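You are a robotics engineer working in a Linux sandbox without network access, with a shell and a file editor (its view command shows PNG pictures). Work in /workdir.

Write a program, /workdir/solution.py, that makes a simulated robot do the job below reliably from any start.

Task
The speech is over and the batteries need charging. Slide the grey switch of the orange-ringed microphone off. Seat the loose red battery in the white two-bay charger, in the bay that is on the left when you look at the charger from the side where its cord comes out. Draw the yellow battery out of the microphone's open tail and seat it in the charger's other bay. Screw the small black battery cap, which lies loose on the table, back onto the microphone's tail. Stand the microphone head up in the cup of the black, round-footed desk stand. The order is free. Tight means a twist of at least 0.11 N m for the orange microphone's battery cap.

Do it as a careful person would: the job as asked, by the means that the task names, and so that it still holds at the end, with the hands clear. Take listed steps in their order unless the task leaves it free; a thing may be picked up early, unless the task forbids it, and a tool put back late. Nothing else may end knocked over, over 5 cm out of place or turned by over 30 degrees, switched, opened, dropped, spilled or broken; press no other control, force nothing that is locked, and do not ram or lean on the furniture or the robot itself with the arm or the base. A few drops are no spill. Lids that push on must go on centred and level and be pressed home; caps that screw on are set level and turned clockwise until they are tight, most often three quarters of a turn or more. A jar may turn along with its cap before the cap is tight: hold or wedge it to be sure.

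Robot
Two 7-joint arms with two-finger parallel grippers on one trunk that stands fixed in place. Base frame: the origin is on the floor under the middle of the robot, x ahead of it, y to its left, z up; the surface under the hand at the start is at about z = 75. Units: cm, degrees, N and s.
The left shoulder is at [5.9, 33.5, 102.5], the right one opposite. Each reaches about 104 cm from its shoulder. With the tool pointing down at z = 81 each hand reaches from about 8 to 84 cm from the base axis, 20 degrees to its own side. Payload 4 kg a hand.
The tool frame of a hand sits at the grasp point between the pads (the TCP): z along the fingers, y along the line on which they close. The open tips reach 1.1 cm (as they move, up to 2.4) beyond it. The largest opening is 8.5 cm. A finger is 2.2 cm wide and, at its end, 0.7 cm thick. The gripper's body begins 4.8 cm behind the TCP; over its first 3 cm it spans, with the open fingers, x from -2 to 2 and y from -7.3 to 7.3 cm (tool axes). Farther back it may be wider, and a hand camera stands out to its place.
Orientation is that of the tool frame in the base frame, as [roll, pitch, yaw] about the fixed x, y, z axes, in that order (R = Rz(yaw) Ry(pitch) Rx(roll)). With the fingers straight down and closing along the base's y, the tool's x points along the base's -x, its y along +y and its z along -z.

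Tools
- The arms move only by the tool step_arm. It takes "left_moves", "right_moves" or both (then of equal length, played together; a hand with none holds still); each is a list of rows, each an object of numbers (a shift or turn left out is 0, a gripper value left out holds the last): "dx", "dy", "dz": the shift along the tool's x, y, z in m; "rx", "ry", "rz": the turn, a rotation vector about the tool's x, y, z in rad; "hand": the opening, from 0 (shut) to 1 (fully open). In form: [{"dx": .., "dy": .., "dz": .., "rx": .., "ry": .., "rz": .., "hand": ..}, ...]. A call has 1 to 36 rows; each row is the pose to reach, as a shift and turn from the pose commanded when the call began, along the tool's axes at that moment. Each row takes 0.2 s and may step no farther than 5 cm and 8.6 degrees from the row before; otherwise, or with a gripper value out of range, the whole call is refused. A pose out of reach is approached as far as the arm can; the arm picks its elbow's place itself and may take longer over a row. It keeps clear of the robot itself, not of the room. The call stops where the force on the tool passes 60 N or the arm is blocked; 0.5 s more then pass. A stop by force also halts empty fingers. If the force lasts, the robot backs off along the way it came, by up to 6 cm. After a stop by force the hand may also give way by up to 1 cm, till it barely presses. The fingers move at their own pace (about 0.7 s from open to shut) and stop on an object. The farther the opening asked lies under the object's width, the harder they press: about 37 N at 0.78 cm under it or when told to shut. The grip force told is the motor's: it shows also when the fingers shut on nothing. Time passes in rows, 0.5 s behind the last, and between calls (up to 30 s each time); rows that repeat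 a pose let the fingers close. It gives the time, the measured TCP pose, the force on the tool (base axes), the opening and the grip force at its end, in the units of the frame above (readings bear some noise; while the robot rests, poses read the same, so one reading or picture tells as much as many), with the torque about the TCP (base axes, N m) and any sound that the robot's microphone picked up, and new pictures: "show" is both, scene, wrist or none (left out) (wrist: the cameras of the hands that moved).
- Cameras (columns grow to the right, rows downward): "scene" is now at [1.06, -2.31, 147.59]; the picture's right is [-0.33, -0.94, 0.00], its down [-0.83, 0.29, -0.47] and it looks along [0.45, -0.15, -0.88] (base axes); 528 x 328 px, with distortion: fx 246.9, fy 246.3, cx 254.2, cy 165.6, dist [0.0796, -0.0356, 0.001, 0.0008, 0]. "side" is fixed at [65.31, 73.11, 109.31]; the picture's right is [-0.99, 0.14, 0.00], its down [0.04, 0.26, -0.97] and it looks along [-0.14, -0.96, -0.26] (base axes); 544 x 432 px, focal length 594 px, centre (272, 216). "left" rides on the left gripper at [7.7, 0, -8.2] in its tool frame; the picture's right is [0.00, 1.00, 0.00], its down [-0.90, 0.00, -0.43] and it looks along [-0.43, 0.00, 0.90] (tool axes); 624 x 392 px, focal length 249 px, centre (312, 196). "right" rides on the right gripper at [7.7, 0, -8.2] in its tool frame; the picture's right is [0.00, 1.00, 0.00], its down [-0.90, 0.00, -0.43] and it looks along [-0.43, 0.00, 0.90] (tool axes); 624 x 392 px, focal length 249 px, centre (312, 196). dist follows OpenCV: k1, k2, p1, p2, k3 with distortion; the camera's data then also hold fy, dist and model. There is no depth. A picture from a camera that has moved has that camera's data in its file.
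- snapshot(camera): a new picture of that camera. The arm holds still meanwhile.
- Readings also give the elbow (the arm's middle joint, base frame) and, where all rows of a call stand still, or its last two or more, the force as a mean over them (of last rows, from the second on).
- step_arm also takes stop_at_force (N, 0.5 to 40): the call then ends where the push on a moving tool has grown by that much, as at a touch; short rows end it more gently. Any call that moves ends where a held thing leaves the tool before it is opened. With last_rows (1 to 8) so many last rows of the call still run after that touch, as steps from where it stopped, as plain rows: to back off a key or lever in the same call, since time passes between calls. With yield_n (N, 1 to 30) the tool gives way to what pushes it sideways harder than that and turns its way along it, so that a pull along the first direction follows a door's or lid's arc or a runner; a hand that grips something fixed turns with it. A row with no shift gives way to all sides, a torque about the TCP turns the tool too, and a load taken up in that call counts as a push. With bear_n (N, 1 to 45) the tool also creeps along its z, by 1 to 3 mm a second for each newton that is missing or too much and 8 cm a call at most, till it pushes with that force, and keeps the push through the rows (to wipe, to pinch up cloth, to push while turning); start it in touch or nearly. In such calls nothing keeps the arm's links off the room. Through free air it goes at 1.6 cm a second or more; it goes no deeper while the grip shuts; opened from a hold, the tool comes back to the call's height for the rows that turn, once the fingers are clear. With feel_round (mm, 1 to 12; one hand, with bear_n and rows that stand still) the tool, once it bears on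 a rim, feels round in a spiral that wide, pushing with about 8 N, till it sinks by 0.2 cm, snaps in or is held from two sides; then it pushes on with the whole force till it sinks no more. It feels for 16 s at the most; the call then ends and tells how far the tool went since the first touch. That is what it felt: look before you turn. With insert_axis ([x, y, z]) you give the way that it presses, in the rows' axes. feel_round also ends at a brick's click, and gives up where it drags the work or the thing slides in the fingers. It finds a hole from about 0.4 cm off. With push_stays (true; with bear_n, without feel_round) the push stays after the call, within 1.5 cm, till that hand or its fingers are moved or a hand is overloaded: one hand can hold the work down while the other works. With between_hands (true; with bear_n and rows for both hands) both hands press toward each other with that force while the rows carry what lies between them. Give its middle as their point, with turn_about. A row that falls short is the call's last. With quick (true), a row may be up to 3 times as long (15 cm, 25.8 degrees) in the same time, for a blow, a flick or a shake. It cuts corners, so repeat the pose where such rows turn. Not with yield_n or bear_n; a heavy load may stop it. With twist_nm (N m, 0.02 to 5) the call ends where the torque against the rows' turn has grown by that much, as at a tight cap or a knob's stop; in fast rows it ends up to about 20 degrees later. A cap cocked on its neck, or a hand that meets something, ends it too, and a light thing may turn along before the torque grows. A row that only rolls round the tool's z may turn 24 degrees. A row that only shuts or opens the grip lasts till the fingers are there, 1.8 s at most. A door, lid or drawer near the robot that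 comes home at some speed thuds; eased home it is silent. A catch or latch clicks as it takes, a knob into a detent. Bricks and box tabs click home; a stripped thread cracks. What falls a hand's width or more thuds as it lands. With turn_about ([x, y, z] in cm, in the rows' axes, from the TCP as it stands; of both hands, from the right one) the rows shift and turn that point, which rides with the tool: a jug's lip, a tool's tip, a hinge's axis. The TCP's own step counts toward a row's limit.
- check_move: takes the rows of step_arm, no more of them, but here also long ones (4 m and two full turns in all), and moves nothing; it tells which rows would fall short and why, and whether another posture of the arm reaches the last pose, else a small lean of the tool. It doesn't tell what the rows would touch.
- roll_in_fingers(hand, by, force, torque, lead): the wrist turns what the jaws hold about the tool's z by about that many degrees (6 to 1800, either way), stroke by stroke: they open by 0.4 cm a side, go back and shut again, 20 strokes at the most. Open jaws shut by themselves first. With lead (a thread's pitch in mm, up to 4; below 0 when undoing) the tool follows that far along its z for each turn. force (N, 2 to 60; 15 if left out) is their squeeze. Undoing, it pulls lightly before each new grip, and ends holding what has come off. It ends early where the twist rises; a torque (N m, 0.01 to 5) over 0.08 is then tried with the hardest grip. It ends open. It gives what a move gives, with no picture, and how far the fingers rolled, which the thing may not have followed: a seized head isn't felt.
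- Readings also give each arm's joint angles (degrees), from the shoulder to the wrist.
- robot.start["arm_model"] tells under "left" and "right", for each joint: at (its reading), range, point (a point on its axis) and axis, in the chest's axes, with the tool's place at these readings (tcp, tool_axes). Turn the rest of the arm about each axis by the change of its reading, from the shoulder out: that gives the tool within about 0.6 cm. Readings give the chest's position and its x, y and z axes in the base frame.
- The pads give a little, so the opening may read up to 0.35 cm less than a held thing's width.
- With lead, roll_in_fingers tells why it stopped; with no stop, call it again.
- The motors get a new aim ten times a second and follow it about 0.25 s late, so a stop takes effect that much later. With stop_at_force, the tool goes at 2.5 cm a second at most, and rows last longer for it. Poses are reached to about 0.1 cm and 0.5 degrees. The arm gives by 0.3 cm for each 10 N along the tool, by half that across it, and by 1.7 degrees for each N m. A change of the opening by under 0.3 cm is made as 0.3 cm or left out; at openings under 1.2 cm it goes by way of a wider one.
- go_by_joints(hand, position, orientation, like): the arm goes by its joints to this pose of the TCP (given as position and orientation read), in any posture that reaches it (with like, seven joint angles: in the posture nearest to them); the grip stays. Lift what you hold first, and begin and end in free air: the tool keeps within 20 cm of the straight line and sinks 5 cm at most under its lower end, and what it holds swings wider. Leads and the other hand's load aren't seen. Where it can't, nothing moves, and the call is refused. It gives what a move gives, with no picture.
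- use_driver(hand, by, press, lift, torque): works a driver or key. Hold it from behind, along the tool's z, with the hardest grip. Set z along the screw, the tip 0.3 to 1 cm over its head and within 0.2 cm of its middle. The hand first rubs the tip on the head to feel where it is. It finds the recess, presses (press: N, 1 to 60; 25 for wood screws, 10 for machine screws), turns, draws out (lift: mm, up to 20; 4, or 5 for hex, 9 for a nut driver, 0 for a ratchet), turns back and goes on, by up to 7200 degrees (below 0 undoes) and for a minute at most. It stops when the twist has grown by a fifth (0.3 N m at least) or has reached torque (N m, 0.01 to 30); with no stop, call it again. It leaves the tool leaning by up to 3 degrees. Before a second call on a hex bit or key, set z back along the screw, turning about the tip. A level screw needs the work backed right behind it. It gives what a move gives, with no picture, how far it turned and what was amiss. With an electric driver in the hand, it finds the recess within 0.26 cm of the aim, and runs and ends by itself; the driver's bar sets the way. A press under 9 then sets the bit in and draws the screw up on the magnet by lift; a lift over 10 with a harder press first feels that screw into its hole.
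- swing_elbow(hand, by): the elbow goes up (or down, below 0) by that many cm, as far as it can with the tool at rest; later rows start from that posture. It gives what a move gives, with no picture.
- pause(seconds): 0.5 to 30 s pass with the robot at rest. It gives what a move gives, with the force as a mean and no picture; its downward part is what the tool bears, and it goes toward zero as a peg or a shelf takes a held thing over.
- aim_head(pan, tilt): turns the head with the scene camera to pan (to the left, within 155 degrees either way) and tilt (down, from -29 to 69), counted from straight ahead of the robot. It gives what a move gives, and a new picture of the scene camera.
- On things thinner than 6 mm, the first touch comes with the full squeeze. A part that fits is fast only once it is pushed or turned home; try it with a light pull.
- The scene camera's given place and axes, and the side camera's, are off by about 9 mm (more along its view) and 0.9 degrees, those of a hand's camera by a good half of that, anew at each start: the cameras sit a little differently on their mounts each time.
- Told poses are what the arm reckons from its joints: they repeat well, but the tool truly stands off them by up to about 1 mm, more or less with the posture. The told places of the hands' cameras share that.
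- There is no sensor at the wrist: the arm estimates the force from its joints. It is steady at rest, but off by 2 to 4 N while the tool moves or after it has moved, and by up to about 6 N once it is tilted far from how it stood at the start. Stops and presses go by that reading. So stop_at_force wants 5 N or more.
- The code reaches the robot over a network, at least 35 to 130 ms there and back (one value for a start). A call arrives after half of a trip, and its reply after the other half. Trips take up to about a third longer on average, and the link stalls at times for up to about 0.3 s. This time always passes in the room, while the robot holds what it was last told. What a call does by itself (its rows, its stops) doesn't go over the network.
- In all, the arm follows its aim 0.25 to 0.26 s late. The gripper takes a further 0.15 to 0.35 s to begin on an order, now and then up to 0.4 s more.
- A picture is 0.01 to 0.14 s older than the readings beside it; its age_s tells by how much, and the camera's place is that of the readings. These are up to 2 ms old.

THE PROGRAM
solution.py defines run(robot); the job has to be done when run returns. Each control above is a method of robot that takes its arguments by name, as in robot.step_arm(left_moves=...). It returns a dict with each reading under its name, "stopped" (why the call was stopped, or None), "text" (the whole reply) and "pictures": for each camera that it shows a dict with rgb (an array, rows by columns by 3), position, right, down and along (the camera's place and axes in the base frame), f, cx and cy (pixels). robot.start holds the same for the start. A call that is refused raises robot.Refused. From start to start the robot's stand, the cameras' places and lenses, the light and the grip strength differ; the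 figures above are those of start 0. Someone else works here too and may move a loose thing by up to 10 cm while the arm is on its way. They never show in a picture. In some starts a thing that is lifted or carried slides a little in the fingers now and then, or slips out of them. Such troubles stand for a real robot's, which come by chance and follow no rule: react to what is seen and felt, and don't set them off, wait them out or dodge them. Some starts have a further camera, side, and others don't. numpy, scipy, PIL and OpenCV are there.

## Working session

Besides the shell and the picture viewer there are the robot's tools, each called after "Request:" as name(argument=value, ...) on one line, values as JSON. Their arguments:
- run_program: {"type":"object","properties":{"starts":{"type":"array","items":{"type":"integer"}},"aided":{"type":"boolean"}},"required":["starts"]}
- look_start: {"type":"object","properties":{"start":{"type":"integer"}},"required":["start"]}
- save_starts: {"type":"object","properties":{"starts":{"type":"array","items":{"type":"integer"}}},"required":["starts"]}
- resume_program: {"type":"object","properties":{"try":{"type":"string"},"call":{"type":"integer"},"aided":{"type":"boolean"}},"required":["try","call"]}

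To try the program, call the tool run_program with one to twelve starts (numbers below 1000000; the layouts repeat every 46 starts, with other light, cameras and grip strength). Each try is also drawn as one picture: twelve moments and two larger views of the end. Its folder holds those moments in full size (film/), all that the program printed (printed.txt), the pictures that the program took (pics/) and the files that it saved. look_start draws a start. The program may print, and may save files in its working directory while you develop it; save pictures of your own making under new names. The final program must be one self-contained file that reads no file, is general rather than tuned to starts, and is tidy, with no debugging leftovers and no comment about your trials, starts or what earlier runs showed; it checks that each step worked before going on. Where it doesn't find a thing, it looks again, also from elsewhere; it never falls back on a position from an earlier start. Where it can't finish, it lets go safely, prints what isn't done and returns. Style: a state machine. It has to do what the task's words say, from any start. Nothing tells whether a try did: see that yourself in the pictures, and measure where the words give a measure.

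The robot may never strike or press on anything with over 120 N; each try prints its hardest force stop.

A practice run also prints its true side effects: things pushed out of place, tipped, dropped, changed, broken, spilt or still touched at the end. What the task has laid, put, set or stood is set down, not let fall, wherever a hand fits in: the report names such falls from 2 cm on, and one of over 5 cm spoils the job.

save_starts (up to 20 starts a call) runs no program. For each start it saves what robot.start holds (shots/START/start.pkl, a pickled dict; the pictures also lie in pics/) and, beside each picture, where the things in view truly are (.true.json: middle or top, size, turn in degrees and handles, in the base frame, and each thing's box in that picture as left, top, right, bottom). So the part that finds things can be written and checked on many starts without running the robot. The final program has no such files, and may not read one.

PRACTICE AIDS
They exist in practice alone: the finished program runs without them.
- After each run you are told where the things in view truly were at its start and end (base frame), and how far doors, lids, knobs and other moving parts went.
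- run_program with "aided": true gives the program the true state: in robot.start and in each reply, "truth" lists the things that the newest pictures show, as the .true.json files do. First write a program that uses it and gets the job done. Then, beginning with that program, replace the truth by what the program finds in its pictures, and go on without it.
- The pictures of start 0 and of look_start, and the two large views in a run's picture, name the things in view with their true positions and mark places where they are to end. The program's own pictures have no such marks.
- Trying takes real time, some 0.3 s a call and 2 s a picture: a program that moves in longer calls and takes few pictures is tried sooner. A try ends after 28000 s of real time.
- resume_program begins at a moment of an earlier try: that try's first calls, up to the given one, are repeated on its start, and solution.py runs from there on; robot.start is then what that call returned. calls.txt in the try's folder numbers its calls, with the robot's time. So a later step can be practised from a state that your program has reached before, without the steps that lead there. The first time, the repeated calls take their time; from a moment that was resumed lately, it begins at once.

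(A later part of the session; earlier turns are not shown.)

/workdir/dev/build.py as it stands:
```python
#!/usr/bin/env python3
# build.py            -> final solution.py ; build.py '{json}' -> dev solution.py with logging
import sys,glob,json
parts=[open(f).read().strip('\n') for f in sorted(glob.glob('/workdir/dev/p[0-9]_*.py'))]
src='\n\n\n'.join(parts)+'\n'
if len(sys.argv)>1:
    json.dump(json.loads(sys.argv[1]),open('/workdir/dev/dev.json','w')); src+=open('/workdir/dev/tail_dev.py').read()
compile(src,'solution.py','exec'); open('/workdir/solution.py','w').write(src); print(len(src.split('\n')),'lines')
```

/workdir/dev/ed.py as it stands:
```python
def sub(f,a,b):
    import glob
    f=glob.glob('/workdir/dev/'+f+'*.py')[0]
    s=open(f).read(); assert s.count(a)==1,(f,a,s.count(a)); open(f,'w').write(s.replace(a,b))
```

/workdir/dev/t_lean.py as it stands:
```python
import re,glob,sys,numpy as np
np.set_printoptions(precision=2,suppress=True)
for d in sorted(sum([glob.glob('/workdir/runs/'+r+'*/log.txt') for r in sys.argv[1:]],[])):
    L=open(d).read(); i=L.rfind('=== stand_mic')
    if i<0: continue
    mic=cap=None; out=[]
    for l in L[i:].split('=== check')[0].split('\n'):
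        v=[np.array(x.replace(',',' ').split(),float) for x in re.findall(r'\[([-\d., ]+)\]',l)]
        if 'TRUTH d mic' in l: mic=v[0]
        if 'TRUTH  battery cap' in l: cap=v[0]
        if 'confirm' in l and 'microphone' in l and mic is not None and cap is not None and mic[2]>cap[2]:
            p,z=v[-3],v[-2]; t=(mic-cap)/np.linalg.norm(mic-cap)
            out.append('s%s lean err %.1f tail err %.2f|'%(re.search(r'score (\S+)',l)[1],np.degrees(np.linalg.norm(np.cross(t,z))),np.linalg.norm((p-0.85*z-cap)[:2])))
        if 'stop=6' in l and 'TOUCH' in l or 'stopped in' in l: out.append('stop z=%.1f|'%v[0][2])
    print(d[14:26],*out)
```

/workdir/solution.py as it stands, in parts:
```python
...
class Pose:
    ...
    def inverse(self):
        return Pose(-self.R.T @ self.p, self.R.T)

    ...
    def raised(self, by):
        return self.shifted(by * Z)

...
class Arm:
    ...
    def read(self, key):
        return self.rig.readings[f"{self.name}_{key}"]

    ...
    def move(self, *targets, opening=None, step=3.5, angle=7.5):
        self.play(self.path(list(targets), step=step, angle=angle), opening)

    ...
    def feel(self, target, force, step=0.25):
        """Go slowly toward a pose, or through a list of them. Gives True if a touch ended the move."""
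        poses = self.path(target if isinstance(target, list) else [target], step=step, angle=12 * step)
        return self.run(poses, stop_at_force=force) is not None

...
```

```bash
cd /workdir/dev; python3 t_lean.py 039 040 041; for r in 040_start24 041_start27; do echo == $r; sed -n '/SIMULATED/,$p' ../runs/$r/log.txt | grep -E '===|SETB|SIMUL|search mic|MOVED|SLID|REFUSED' | cut -c1-150 | head -40; done
```

```text
039_start101 s0.16 lean err 0.7 tail err 0.04| s0.23 lean err 0.7 tail err 0.03| s0.16 lean err 0.5 tail err 0.05| s0.22 lean err 0.5 tail err 0.04| stop z=86.7|
040_start24/ s0.21 lean err 0.1 tail err 0.05| s0.18 lean err 0.5 tail err 0.09| stop z=87.2|
041_start27/ s0.17 lean err 1.0 tail err 0.31| s0.17 lean err 1.0 tail err 0.31| s0.17 lean err 1.9 tail err 0.24| s0.16 lean err 1.9 tail err 0.23|
== 040_start24
SIMULATED SLIP
!!! SETBACK the microphone slipped out of the fingers
=== recover (call 176, cpu 20)
=== look (call 179, cpu 20)
   search microphone pics 8 score 0.34 p=[59.59 -0.71 76.56] z=[-0.01 -1.    0.05] x=[0.   0.05 1.  ]
=== choose (call 210, cpu 27)
=== erect_microphone (call 210, cpu 27)
=== set_cap (call 224, cpu 28)
=== tighten_cap (call 245, cpu 33)
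=== stand_microphone (call 263, cpu 36)
=== check_stand (call 281, cpu 38)
== 041_start27
SIMULATED SLIP
   hold right p=[7.05 0.12 0.81] z=[-1.   -0.    0.08] SLID microphone [0.55 4.92]
=== check_stand (call 236, cpu 33)
```

```bash
cd /workdir/dev; sed -n '/#218 /,$p' ../runs/041_start27/log.txt | sed 's/ q=\[[^]]*\]//' | cut -c1-165 | head -50
```

```text
#218 t=441 step R [50.78, -7.28, 96.53] [180, -75, 96] F=[0.8, -4.7, 1.4] w=3.53 
#219 t=475 step R [68.58, 3.26, 96.12] [-98, -1, -12] F=[-0.6, -2.8, 3.4] w=3.53 
SIMULATED SLIP
#220 t=476 step R [68.58, 3.25, 96.09] [-98, -1, -12] F=[0.0, -2.8, 3.0] w=5.08 
#221 t=477 step R [68.58, 3.25, 96.1] [-98, -1, -12] F=[0.0, -2.9, 3.3] w=5.08 
#222 t=479 step R [68.56, 3.26, 96.17] [-98, -2, -12] F=[-2.1, -3.0, 3.6] w=3.46 
#223 t=483 step R [86.37, 13.88, 95.75] [149, 90, -150] F=[-1.7, -3.5, 4.3] w=3.46 
#224 t=484 step R [86.36, 13.84, 96.46] [162, 90, -137] F=[0.1, -4.2, 4.3] w=3.46 
   TRUTH d microphone [87.2, 15.5, 100.6] 52.0 174
   TRUTH  battery cap [86.9, 14.5, 89.6] -12.0 174
   TRUTH d microphone [87.3, 15.5, 100.6] 52.0 174
   confirm(True,[0.02 0.  ]) desk stand pics [225] score 0.50 p=[86.88 14.93 75.  ] z=[0. 0. 1.] x=[1. 0. 0.]
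   confirm(True,[0.55 4.92]) microphone pics [225, 226] score 0.17 p=[86.63 14.57 89.4 ] z=[0.05 0.08 1.  ] x=[-0.48 -0.87  0.09]
   hold right p=[7.05 0.12 0.81] z=[-1.   -0.    0.08] SLID microphone [0.55 4.92]
   confirm(True,[0.   0.01]) microphone pics [225] score 0.17 p=[86.63 14.57 89.4 ] z=[0.05 0.08 1.  ] x=[-0.48 -0.87  0.09]
#227 t=486 step R [86.36, 13.64, 96.33] [-2, 85, 58] F=[0.3, -4.2, 2.8] w=3.46 
   TRUTH d microphone [87.0, 15.0, 100.5] 51.0 178
   TRUTH  battery cap [87.2, 14.8, 89.5] -12.0 178
   TRUTH d microphone [87.0, 15.1, 100.5] 51.0 179
   TRUTH  battery cap [87.2, 14.8, 89.4] -12.0 179
   confirm(True,[0. 0.]) desk stand pics [228] score 0.49 p=[86.88 14.93 75.  ] z=[0. 0. 1.] x=[1. 0. 0.]
   confirm(True,[0.08 0.08]) microphone pics [228, 229] score 0.17 p=[86.98 14.89 89.3 ] z=[-0. -0.  1.] x=[-0.49 -0.87 -0.  ]
   hold right p=[7.12 0.12 0.76] z=[-1.   -0.    0.08] 
   confirm(True,[0.01 0.  ]) microphone pics [228] score 0.16 p=[86.99 14.89 89.3 ] z=[-0. -0.  1.] x=[-0.49 -0.87 -0.  ]
#230 t=488 step R [86.24, 13.71, 95.33] [-2, 85, 59] F=[-1.0, -3.4, 2.7] w=3.46 
#231 t=493 step stop=6 R [86.21, 13.76, 89.91] [-2, 85, 59] F=[0.0, -4.0, 4.9] w=3.46 
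#232 t=497 step stop=6 R [86.17, 13.73, 85.75] [-2, 85, 59] F=[0.2, -3.9, 3.1] w=3.46 
#233 t=498 step R [86.2, 13.75, 85.79] [-2, 85, 59] F=[-0.9, -3.2, 5.0] w=5.97 
#234 t=500 step R [86.2, 13.74, 85.77] [-2, 85, 59] F=[-1.0, -3.4, 4.9] w=7.16 
#235 t=501 step R [83.31, 8.49, 85.42] [-2, 85, 59] F=[1.1, -1.6, 8.7] w=7.16 
#236 t=503 step R [80.42, 3.23, 92.79] [2, 85, 62] F=[0.3, -4.4, 6.8] w=7.16 
=== check_stand (call 236, cpu 33)
   TRUTH d microphone [87.0, 14.9, 89.8] 52.0 180
   TRUTH  battery cap [87.0, 14.9, 78.8] -12.0 180
   confirm(True,[0.44 0.26]) microphone pics [237, 238] score 0.36 p=[87.11 14.62 79.44] z=[-0.  0.  1.] x=[-0.49 -0.87  0.  ]
#239 t=504 step L [78.15, 27.31, 98.94] [180, -61, -54] F=[2.1, -2.1, 0.2] w=8.51 
#240 t=505 step R [78.53, -0.34, 94.45] [2, 85, 63] F=[0.4, -2.6, 6.7] w=7.16 
```

```bash
cd /workdir/dev; python3 - <<'E'
from ed import sub
sub('p8','arm.feel((pose @ arm.hold.inverse()).raised(-0.8), force)','arm.feel((pose @ arm.hold.inverse()).raised(-1.5), force)')
sub('p9','''                if height < 1:
                    break
''','''                if height < 2:
                    break
''')
sub('p9','holder.move(holder.aim.raised(max(clear_of_rim - height, 1)))','holder.move(holder.aim.raised(max(clear_of_rim - height, 1)))')
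E
./build.py; python3 - <<'E'
import ast,re
s=open('/workdir/solution.py').read(); t=ast.parse(s)
names=[n.name for n in ast.walk(t) if isinstance(n,(ast.FunctionDef,ast.ClassDef))]+[x.id for n in t.body if isinstance(n,ast.Assign) for g in n.targets for x in ast.walk(g) if isinstance(x,ast.Name)]+[a.asname or a.name for n in t.body if isinstance(n,(ast.Import,ast.ImportFrom)) for a in n.names]
print('used once:',[n for n in set(names) if len(re.findall(r'\b'+n+r'\b',s))<2 and n.upper() not in s]); print(max(map(len,s.split('\n'))))
E
```

```text
1968 lines
used once: ['__matmul__']
120
```

Request:
run_program(starts=[103,104,105,106,107,108])

```text
start 103: the program ran to its end; ended at 451 s after 233 calls; force stops 0; side effects: none; picture: runs/042_start103/film.png
truly, at the start (base frame, cm): orange microphone switch middle [65.0, -21.9, 79.3], slid to 1.0 (shut 0.0, open 1.0); rechargeable cell middle [60.4, 2.5, 75.7], turned -170.0 degrees; right charger bay top [48.0, 6.7, 76.8], turned 90.0 degrees; rechargeable cell middle [65.0, -12.0, 76.6], turned -90.0 degrees; left charger bay top [48.0, 1.3, 76.8], turned 90.0 degrees; orange-ringed microphone middle [65.0, -21.3, 77.1], turned -90.0 degrees; cup of the desk stand top [82.0, 10.0, 77.0], turned 180.0 degrees; cell charger middle [48.0, 4.0, 76.5], turned 90.0 degrees; timer plug middle [30.0, -20.0, 79.2], turned 180.0 degrees; charger cord middle [33.2, 6.3, 76.5]; applause cassette middle [53.2, 21.0, 75.6], turned -90.0 degrees; pen pot middle [32.0, 27.0, 79.9], turned 180.0 degrees; reset key middle [46.0, -41.2, 80.8], slid to -0.0 (shut 0.0, open 0.2); timer cord middle [34.0, -29.9, 76.5]; charger plug middle [30.0, -10.0, 79.2], turned 180.0 degrees; rubber stamp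 middle [66.0, 15.0, 78.8], turned -90.0 degrees
truly, at the end (base frame, cm): orange microphone switch middle [81.9, 7.9, 89.6], slid to -0.0 (shut 0.0, open 1.0); rechargeable cell middle [48.6, 6.4, 77.5], turned 90.0 degrees; right charger bay top [48.5, 6.6, 76.8], turned 90.0 degrees; rechargeable cell middle [48.6, 1.2, 77.5], turned -91.0 degrees; left charger bay top [48.5, 1.2, 76.8], turned 90.0 degrees; orange-ringed microphone middle [82.1, 10.0, 89.9], turned 85.0 degrees; cup of the desk stand top [82.0, 10.0, 77.0], turned 180.0 degrees; rubber stamp middle [66.0, 15.0, 78.8], turned -90.0 degrees; orange microphone's battery cap middle [82.1, 10.0, 78.8], turned -24.0 degrees; ink pad middle [64.6, 32.0, 75.7], turned 180.0 degrees; microphone desk stand middle [82.0, 10.0, 79.8], turned 180.0 degrees; ink pad lid middle [57.4, 32.0, 75.5], turned to 175.0 degrees (shut 0.0, open 175.0); applause cassette middle [53.2, 21.0, 75.6], turned -90.0 degrees; cell charger middle [48.5, 3.9, 76.5], turned 90.0 degrees; attendance card middle [66.0, 48.0, 75.0], turned 90.0 degrees; voting card middle [49.0, 35.0, 75.2], its own corners [[52.0, 30.9, 75.0], [51.5, 39.4, 75.0], [46.0, 39.0, 75.0], [46.6, 30.6, 75.0]], 100% lying open
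truly, parts that move: orange microphone switch slides from 0 (shut) to 10 (open) mm: 10 at the start, -0 to 10 on the way, -0 at the end; reset key slides from 0 (shut) to 2 (open) mm: -0 at the start, -0 to -0 on the way, -0 at the end; start and stop key slides from 0 (shut) to 2 (open) mm: -0 at the start, -0 to -0 on the way, -0 at the end; timer power switch slides from 0 (shut) to 12 (open) mm: 0 at the start, 0 to 0 on the way, 0 at the end; speech length dial turns from 0 (shut) to 180 (open) degrees: 0 at the start, 0 to 0 on the way, 0 at the end; ink pad lid turns from 0 (shut) to 175 (open) degrees: 175 at the start, 175 to 175 on the way, 175 at the end; ballot box lid turns from 0 (shut) to 105 (open) degrees: -0 at the start, -0 to -0 on the way, -0 at the end

start 104: the program ran to its end; ended at 459 s after 233 calls; force stops 0; side effects: none; picture: runs/042_start104/film.png
truly, at the start (base frame, cm): orange microphone switch middle [70.0, -16.9, 79.3], slid to 1.0 (shut 0.0, open 1.0); rechargeable cell middle [65.4, 7.5, 75.7], turned -170.0 degrees; right charger bay top [53.0, 11.7, 76.8], turned 90.0 degrees; rechargeable cell middle [70.0, -7.0, 76.6], turned -90.0 degrees; left charger bay top [53.0, 6.3, 76.8], turned 90.0 degrees; orange-ringed microphone middle [70.0, -16.3, 77.1], turned -90.0 degrees; cup of the desk stand top [87.0, 15.0, 77.0], turned 180.0 degrees; reset key middle [51.0, -36.2, 80.8], slid to -0.0 (shut 0.0, open 0.2); timer plug middle [35.0, -15.0, 79.2], turned 180.0 degrees; start and stop key middle [51.0, -40.8, 80.8], slid to -0.0 (shut 0.0, open 0.2); timer cord middle [39.0, -24.9, 76.5]; timer power switch middle [55.9, -36.6, 77.5], slid to 0.0 (shut 0.0, open 1.2); charger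 plug middle [35.0, -5.0, 79.2], turned 180.0 degrees; speech timer middle [48.0, -46.0, 79.3], turned 90.0 degrees; charger cord middle [38.2, 11.3, 76.5]; cell charger middle [53.0, 9.0, 76.5], turned 90.0 degrees
truly, at the end (base frame, cm): orange microphone switch middle [85.2, 13.7, 89.6], slid to -0.0 (shut 0.0, open 1.0); rechargeable cell middle [53.6, 11.5, 77.5], turned 90.0 degrees; right charger bay top [53.5, 11.6, 76.8], turned 90.0 degrees; rechargeable cell middle [53.6, 6.1, 77.5], turned 89.0 degrees; left charger bay top [53.5, 6.2, 76.8], turned 90.0 degrees; orange-ringed microphone middle [86.9, 15.1, 89.8], turned 38.0 degrees; cup of the desk stand top [87.0, 15.0, 77.0], turned 180.0 degrees; rubber stamp middle [71.0, 20.0, 78.8], turned -90.0 degrees; orange microphone's battery cap middle [86.9, 15.1, 78.8], turned -23.0 degrees; microphone desk stand middle [87.0, 15.0, 79.8], turned 180.0 degrees; ink pad middle [69.6, 37.0, 75.7], turned 180.0 degrees; ink pad lid middle [62.4, 37.0, 75.5], turned to 175.0 degrees (shut 0.0, open 175.0); applause cassette middle [58.2, 26.0, 75.6], turned -90.0 degrees; cell charger middle [53.5, 8.9, 76.5], turned 90.0 degrees; attendance card middle [71.0, 53.0, 75.0], turned 90.0 degrees; voting card middle [54.0, 40.0, 75.2], its own corners [[57.1, 35.9, 75.0], [56.5, 44.4, 75.0], [51.0, 44.0, 75.0], [51.6, 35.6, 75.0]], 100% lying open
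truly, parts that move: orange microphone switch slides from 0 (shut) to 10 (open) mm: 10 at the start, -0 to 10 on the way, -0 at the end; reset key slides from 0 (shut) to 2 (open) mm: -0 at the start, -0 to -0 on the way, -0 at the end; start and stop key slides from 0 (shut) to 2 (open) mm: -0 at the start, -0 to -0 on the way, -0 at the end; timer power switch slides from 0 (shut) to 12 (open) mm: 0 at the start, 0 to 0 on the way, 0 at the end; speech length dial turns from 0 (shut) to 180 (open) degrees: 0 at the start, 0 to 0 on the way, 0 at the end; ink pad lid turns from 0 (shut) to 175 (open) degrees: 175 at the start, 175 to 175 on the way, 175 at the end; ballot box lid turns from 0 (shut) to 105 (open) degrees: -0 at the start, -0 to -0 on the way, -0 at the end

start 105: the program ran to its end; ended at 454 s after 233 calls; force stops 0; side effects: none; picture: runs/042_start105/film.png
truly, at the start (base frame, cm): orange microphone switch middle [65.0, -11.9, 79.3], slid to 1.0 (shut 0.0, open 1.0); rechargeable cell middle [60.4, 12.5, 75.7], turned -170.0 degrees; right charger bay top [48.0, 16.7, 76.8], turned 90.0 degrees; rechargeable cell middle [65.0, -2.0, 76.6], turned -90.0 degrees; left charger bay top [48.0, 11.3, 76.8], turned 90.0 degrees; orange-ringed microphone middle [65.0, -11.3, 77.1], turned -90.0 degrees; cup of the desk stand top [82.0, 20.0, 77.0], turned 180.0 degrees; cell charger middle [48.0, 14.0, 76.5], turned 90.0 degrees; charger cord middle [33.2, 16.3, 76.5]; charger plug middle [30.0, 0.0, 79.2], turned 180.0 degrees; applause cassette middle [53.2, 31.0, 75.6], turned -90.0 degrees; reset key middle [46.0, -31.2, 80.8], slid to -0.0 (shut 0.0, open 0.2); pen pot middle [32.0, 37.0, 79.9], turned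 180.0 degrees; rubber stamp middle [66.0, 25.0, 78.8], turned -90.0 degrees; timer plug middle [30.0, -10.0, 79.2], turned 180.0 degrees; start and stop key middle [46.0, -35.8, 80.8], slid to -0.0 (shut 0.0, open 0.2)
truly, at the end (base frame, cm): orange microphone switch middle [80.6, 18.5, 89.6], slid to -0.0 (shut 0.0, open 1.0); rechargeable cell middle [48.5, 16.6, 77.5], turned 91.0 degrees; right charger bay top [48.4, 16.8, 76.8], turned 90.0 degrees; rechargeable cell middle [48.5, 11.4, 77.5], turned 89.0 degrees; left charger bay top [48.4, 11.4, 76.8], turned 90.0 degrees; orange-ringed microphone middle [82.2, 20.0, 89.8], turned 42.0 degrees; cup of the desk stand top [82.0, 20.0, 77.0], turned 180.0 degrees; rubber stamp middle [66.0, 25.0, 78.8], turned -90.0 degrees; orange microphone's battery cap middle [82.2, 20.0, 78.8], turned -20.0 degrees; ink pad middle [64.6, 42.0, 75.7], turned 180.0 degrees; microphone desk stand middle [82.0, 20.0, 79.8], turned 180.0 degrees; ink pad lid middle [57.4, 42.0, 75.5], turned to 175.0 degrees (shut 0.0, open 175.0); applause cassette middle [53.2, 31.0, 75.6], turned -90.0 degrees; cell charger middle [48.4, 14.1, 76.5], turned 90.0 degrees; voting card middle [49.0, 45.0, 75.2], its own corners [[52.1, 40.9, 75.0], [51.5, 49.4, 75.0], [46.0, 49.0, 75.0], [46.6, 40.6, 75.0]], 100% lying open; attendance card middle [66.0, 58.0, 75.0], turned 90.0 degrees
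truly, parts that move: orange microphone switch slides from 0 (shut) to 10 (open) mm: 10 at the start, -0 to 10 on the way, -0 at the end; reset key slides from 0 (shut) to 2 (open) mm: -0 at the start, -0 to -0 on the way, -0 at the end; start and stop key slides from 0 (shut) to 2 (open) mm: -0 at the start, -0 to -0 on the way, -0 at the end; speech length dial turns from 0 (shut) to 180 (open) degrees: 0 at the start, 0 to 0 on the way, 0 at the end; timer power switch slides from 0 (shut) to 12 (open) mm: 0 at the start, 0 to 0 on the way, 0 at the end; ballot box lid turns from 0 (shut) to 105 (open) degrees: -0 at the start, -0 to -0 on the way, -0 at the end; ink pad lid turns from 0 (shut) to 175 (open) degrees: 175 at the start, 175 to 175 on the way, 175 at the end

start 106: the program ran to its end; ended at 459 s after 234 calls; force stops 0; side effects: none; picture: runs/042_start106/film.png
truly, at the start (base frame, cm): orange microphone switch middle [65.0, -16.9, 79.3], slid to 1.0 (shut 0.0, open 1.0); rechargeable cell middle [60.4, 7.5, 75.7], turned -170.0 degrees; right charger bay top [48.0, 11.7, 76.8], turned 90.0 degrees; rechargeable cell middle [65.0, -7.0, 76.6], turned -90.0 degrees; left charger bay top [48.0, 6.3, 76.8], turned 90.0 degrees; orange-ringed microphone middle [65.0, -16.2, 77.1], turned -90.0 degrees; cup of the desk stand top [82.0, 15.0, 77.0], turned 180.0 degrees; reset key middle [46.0, -36.2, 80.8], slid to -0.0 (shut 0.0, open 0.2); start and stop key middle [46.0, -40.8, 80.8], slid to -0.0 (shut 0.0, open 0.2); timer power switch middle [50.9, -36.6, 77.5], slid to 0.0 (shut 0.0, open 1.2); timer plug middle [30.0, -15.0, 79.2], turned 180.0 degrees; timer cord middle [34.0, -24.9, 76.5]; charger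 cord middle [33.2, 11.4, 76.5]; pen pot middle [32.0, 32.0, 79.9], turned 180.0 degrees; cell charger middle [48.0, 9.0, 76.5], turned 90.0 degrees; charger plug middle [30.0, -5.0, 79.2], turned -180.0 degrees
truly, at the end (base frame, cm): orange microphone switch middle [80.4, 13.7, 89.6], slid to -0.0 (shut 0.0, open 1.0); rechargeable cell middle [48.6, 11.5, 77.5], turned 90.0 degrees; right charger bay top [48.6, 11.7, 76.8], turned 90.0 degrees; rechargeable cell middle [48.6, 6.2, 77.5], turned 89.0 degrees; left charger bay top [48.6, 6.3, 76.8], turned 90.0 degrees; orange-ringed microphone middle [82.0, 15.1, 89.8], turned 39.0 degrees; cup of the desk stand top [82.0, 15.0, 77.0], turned -180.0 degrees; rubber stamp middle [66.0, 20.0, 78.8], turned -90.0 degrees; orange microphone's battery cap middle [82.0, 15.1, 78.8], turned -23.0 degrees; microphone desk stand middle [82.0, 15.0, 79.8], turned -180.0 degrees; ink pad middle [64.6, 37.0, 75.7], turned -180.0 degrees; ink pad lid middle [57.4, 37.0, 75.5], turned to 175.0 degrees (shut 0.0, open 175.0); applause cassette middle [53.2, 26.0, 75.6], turned -90.0 degrees; cell charger middle [48.6, 9.0, 76.5], turned 90.0 degrees; voting card middle [49.0, 40.0, 75.2], its own corners [[52.0, 36.0, 75.0], [51.4, 44.4, 75.0], [46.0, 44.0, 75.0], [46.6, 35.6, 75.0]], 100% lying open; attendance card middle [66.0, 53.0, 75.0], turned 90.0 degrees
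truly, parts that move: orange microphone switch slides from 0 (shut) to 10 (open) mm: 10 at the start, -0 to 10 on the way, -0 at the end; reset key slides from 0 (shut) to 2 (open) mm: -0 at the start, -0 to -0 on the way, -0 at the end; start and stop key slides from 0 (shut) to 2 (open) mm: -0 at the start, -0 to -0 on the way, -0 at the end; timer power switch slides from 0 (shut) to 12 (open) mm: 0 at the start, 0 to 0 on the way, 0 at the end; speech length dial turns from 0 (shut) to 180 (open) degrees: 0 at the start, 0 to 0 on the way, 0 at the end; ink pad lid turns from 0 (shut) to 175 (open) degrees: 175 at the start, 175 to 175 on the way, 175 at the end; ballot box lid turns from 0 (shut) to 105 (open) degrees: -0 at the start, -0 to -0 on the way, -0 at the end

start 107: the program ran to its end; ended at 453 s after 233 calls; force stops 0; side effects: none; picture: runs/042_start107/film.png
truly, at the start (base frame, cm): orange microphone switch middle [60.0, -16.9, 79.3], slid to 1.0 (shut 0.0, open 1.0); rechargeable cell middle [55.4, 7.5, 75.7], turned -170.0 degrees; right charger bay top [43.0, 11.7, 76.8], turned 90.0 degrees; rechargeable cell middle [60.0, -7.0, 76.6], turned -90.0 degrees; left charger bay top [43.0, 6.3, 76.8], turned 90.0 degrees; orange-ringed microphone middle [60.0, -16.3, 77.1], turned -90.0 degrees; cup of the desk stand top [77.0, 15.0, 77.0], turned 180.0 degrees; reset key middle [41.0, -36.2, 80.8], slid to -0.0 (shut 0.0, open 0.2); timer power switch middle [45.9, -36.6, 77.5], slid to 0.0 (shut 0.0, open 1.2); start and stop key middle [41.0, -40.8, 80.8], slid to -0.0 (shut 0.0, open 0.2); timer plug middle [25.0, -15.0, 79.2], turned 180.0 degrees; timer cord middle [29.0, -24.9, 76.5]; orange microphone's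 battery cap middle [70.0, -2.0, 76.8], turned 180.0 degrees; cell charger middle [43.0, 9.0, 76.5], turned 90.0 degrees; charger plug middle [25.0, -5.0, 79.2], turned 180.0 degrees; applause cassette middle [48.2, 26.0, 75.6], turned -90.0 degrees
truly, at the end (base frame, cm): orange microphone switch middle [75.4, 13.6, 89.6], slid to -0.0 (shut 0.0, open 1.0); rechargeable cell middle [43.6, 11.6, 77.5], turned 91.0 degrees; right charger bay top [43.5, 11.7, 76.8], turned 90.0 degrees; rechargeable cell middle [43.5, 6.2, 77.5], turned 89.0 degrees; left charger bay top [43.5, 6.3, 76.8], turned 90.0 degrees; orange-ringed microphone middle [77.1, 15.0, 89.8], turned 41.0 degrees; cup of the desk stand top [77.0, 15.0, 77.0], turned 180.0 degrees; rubber stamp middle [61.0, 20.0, 78.8], turned -90.0 degrees; orange microphone's battery cap middle [77.1, 15.0, 78.8], turned -21.0 degrees; microphone desk stand middle [77.0, 15.0, 79.8], turned 180.0 degrees; ink pad middle [59.6, 37.0, 75.7], turned 180.0 degrees; ink pad lid middle [52.4, 37.0, 75.5], turned to 175.0 degrees (shut 0.0, open 175.0); applause cassette middle [48.2, 26.0, 75.6], turned -90.0 degrees; cell charger middle [43.5, 9.0, 76.5], turned 90.0 degrees; voting card middle [44.0, 40.0, 75.2], its own corners [[47.1, 35.9, 75.0], [46.5, 44.4, 75.0], [41.0, 44.0, 75.0], [41.6, 35.6, 75.0]], 100% lying open; attendance card middle [61.0, 53.0, 75.0], turned 90.0 degrees
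truly, parts that move: orange microphone switch slides from 0 (shut) to 10 (open) mm: 10 at the start, -0 to 10 on the way, -0 at the end; reset key slides from 0 (shut) to 2 (open) mm: -0 at the start, -0 to -0 on the way, -0 at the end; timer power switch slides from 0 (shut) to 12 (open) mm: 0 at the start, 0 to 0 on the way, 0 at the end; start and stop key slides from 0 (shut) to 2 (open) mm: -0 at the start, -0 to -0 on the way, -0 at the end; speech length dial turns from 0 (shut) to 180 (open) degrees: 0 at the start, 0 to 0 on the way, 0 at the end; ink pad lid turns from 0 (shut) to 175 (open) degrees: 175 at the start, 175 to 175 on the way, 175 at the end; ballot box lid turns from 0 (shut) to 105 (open) degrees: -0 at the start, -0 to -0 on the way, -0 at the end

start 108: the program ran to its end; ended at 462 s after 235 calls; force stops 0; side effects: none; picture: runs/042_start108/film.png
truly, at the start (base frame, cm): orange microphone switch middle [65.0, -21.9, 79.3], slid to 1.0 (shut 0.0, open 1.0); rechargeable cell middle [60.4, 2.5, 75.7], turned -170.0 degrees; right charger bay top [48.0, 6.7, 76.8], turned 90.0 degrees; rechargeable cell middle [65.0, -12.0, 76.6], turned -90.0 degrees; left charger bay top [48.0, 1.3, 76.8], turned 90.0 degrees; orange-ringed microphone middle [65.0, -21.3, 77.1], turned -90.0 degrees; cup of the desk stand top [82.0, 10.0, 77.0], turned 180.0 degrees; reset key middle [46.0, -41.2, 80.8], slid to -0.0 (shut 0.0, open 0.2); start and stop key middle [46.0, -45.8, 80.8], slid to -0.0 (shut 0.0, open 0.2); timer power switch middle [50.9, -41.6, 77.5], slid to 0.0 (shut 0.0, open 1.2); timer cord middle [34.0, -29.9, 76.5]; timer plug middle [30.0, -20.0, 79.2], turned 180.0 degrees; speech timer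 middle [43.0, -51.0, 79.3], turned 90.0 degrees; charger plug middle [30.0, -10.0, 79.2], turned 180.0 degrees; charger cord middle [33.2, 6.3, 76.5]; speech length dial middle [46.0, -59.8, 81.4], turned to 0.0 degrees (shut 0.0, open 180.0)
truly, at the end (base frame, cm): orange microphone switch middle [80.3, 8.6, 89.6], slid to -0.0 (shut 0.0, open 1.0); rechargeable cell middle [48.5, 6.6, 77.5], turned 91.0 degrees; right charger bay top [48.5, 6.7, 76.8], turned 90.0 degrees; rechargeable cell middle [48.6, 1.4, 77.5], turned 89.0 degrees; left charger bay top [48.5, 1.3, 76.8], turned 90.0 degrees; orange-ringed microphone middle [82.1, 9.9, 89.8], turned 37.0 degrees; cup of the desk stand top [82.0, 10.0, 77.0], turned 180.0 degrees; rubber stamp middle [66.0, 15.0, 78.8], turned -90.0 degrees; orange microphone's battery cap middle [82.1, 9.9, 78.8], turned -25.0 degrees; microphone desk stand middle [82.0, 10.0, 79.8], turned 180.0 degrees; ink pad middle [64.6, 32.0, 75.7], turned 180.0 degrees; ink pad lid middle [57.4, 32.0, 75.5], turned to 175.0 degrees (shut 0.0, open 175.0); applause cassette middle [53.2, 21.0, 75.6], turned -90.0 degrees; cell charger middle [48.5, 4.0, 76.5], turned 90.0 degrees; attendance card middle [66.0, 48.0, 75.0], turned 90.0 degrees; voting card middle [49.0, 35.0, 75.2], its own corners [[52.0, 30.9, 75.0], [51.5, 39.4, 75.0], [46.0, 39.0, 75.0], [46.6, 30.6, 75.0]], 100% lying open
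truly, parts that move: orange microphone switch slides from 0 (shut) to 10 (open) mm: 10 at the start, -0 to 10 on the way, -0 at the end; reset key slides from 0 (shut) to 2 (open) mm: -0 at the start, -0 to -0 on the way, -0 at the end; start and stop key slides from 0 (shut) to 2 (open) mm: -0 at the start, -0 to -0 on the way, -0 at the end; timer power switch slides from 0 (shut) to 12 (open) mm: 0 at the start, 0 to 0 on the way, 0 at the end; speech length dial turns from 0 (shut) to 180 (open) degrees: 0 at the start, 0 to 0 on the way, 0 at the end; ink pad lid turns from 0 (shut) to 175 (open) degrees: 175 at the start, 175 to 175 on the way, 175 at the end; ballot box lid turns from 0 (shut) to 105 (open) degrees: -0 at the start, -0 to -0 on the way, -0 at the end
```

```bash
cd /workdir; cp solution.py solution_v042.py; cmp solution.py runs/042_start108/solution.py && echo same; cat runs/042_*/printed.txt; for d in runs/042_*; do grep -c roll_in $d/calls.txt; done | tr '\n' ' '
```

```text
same
2 2 2 2 2 2 
```

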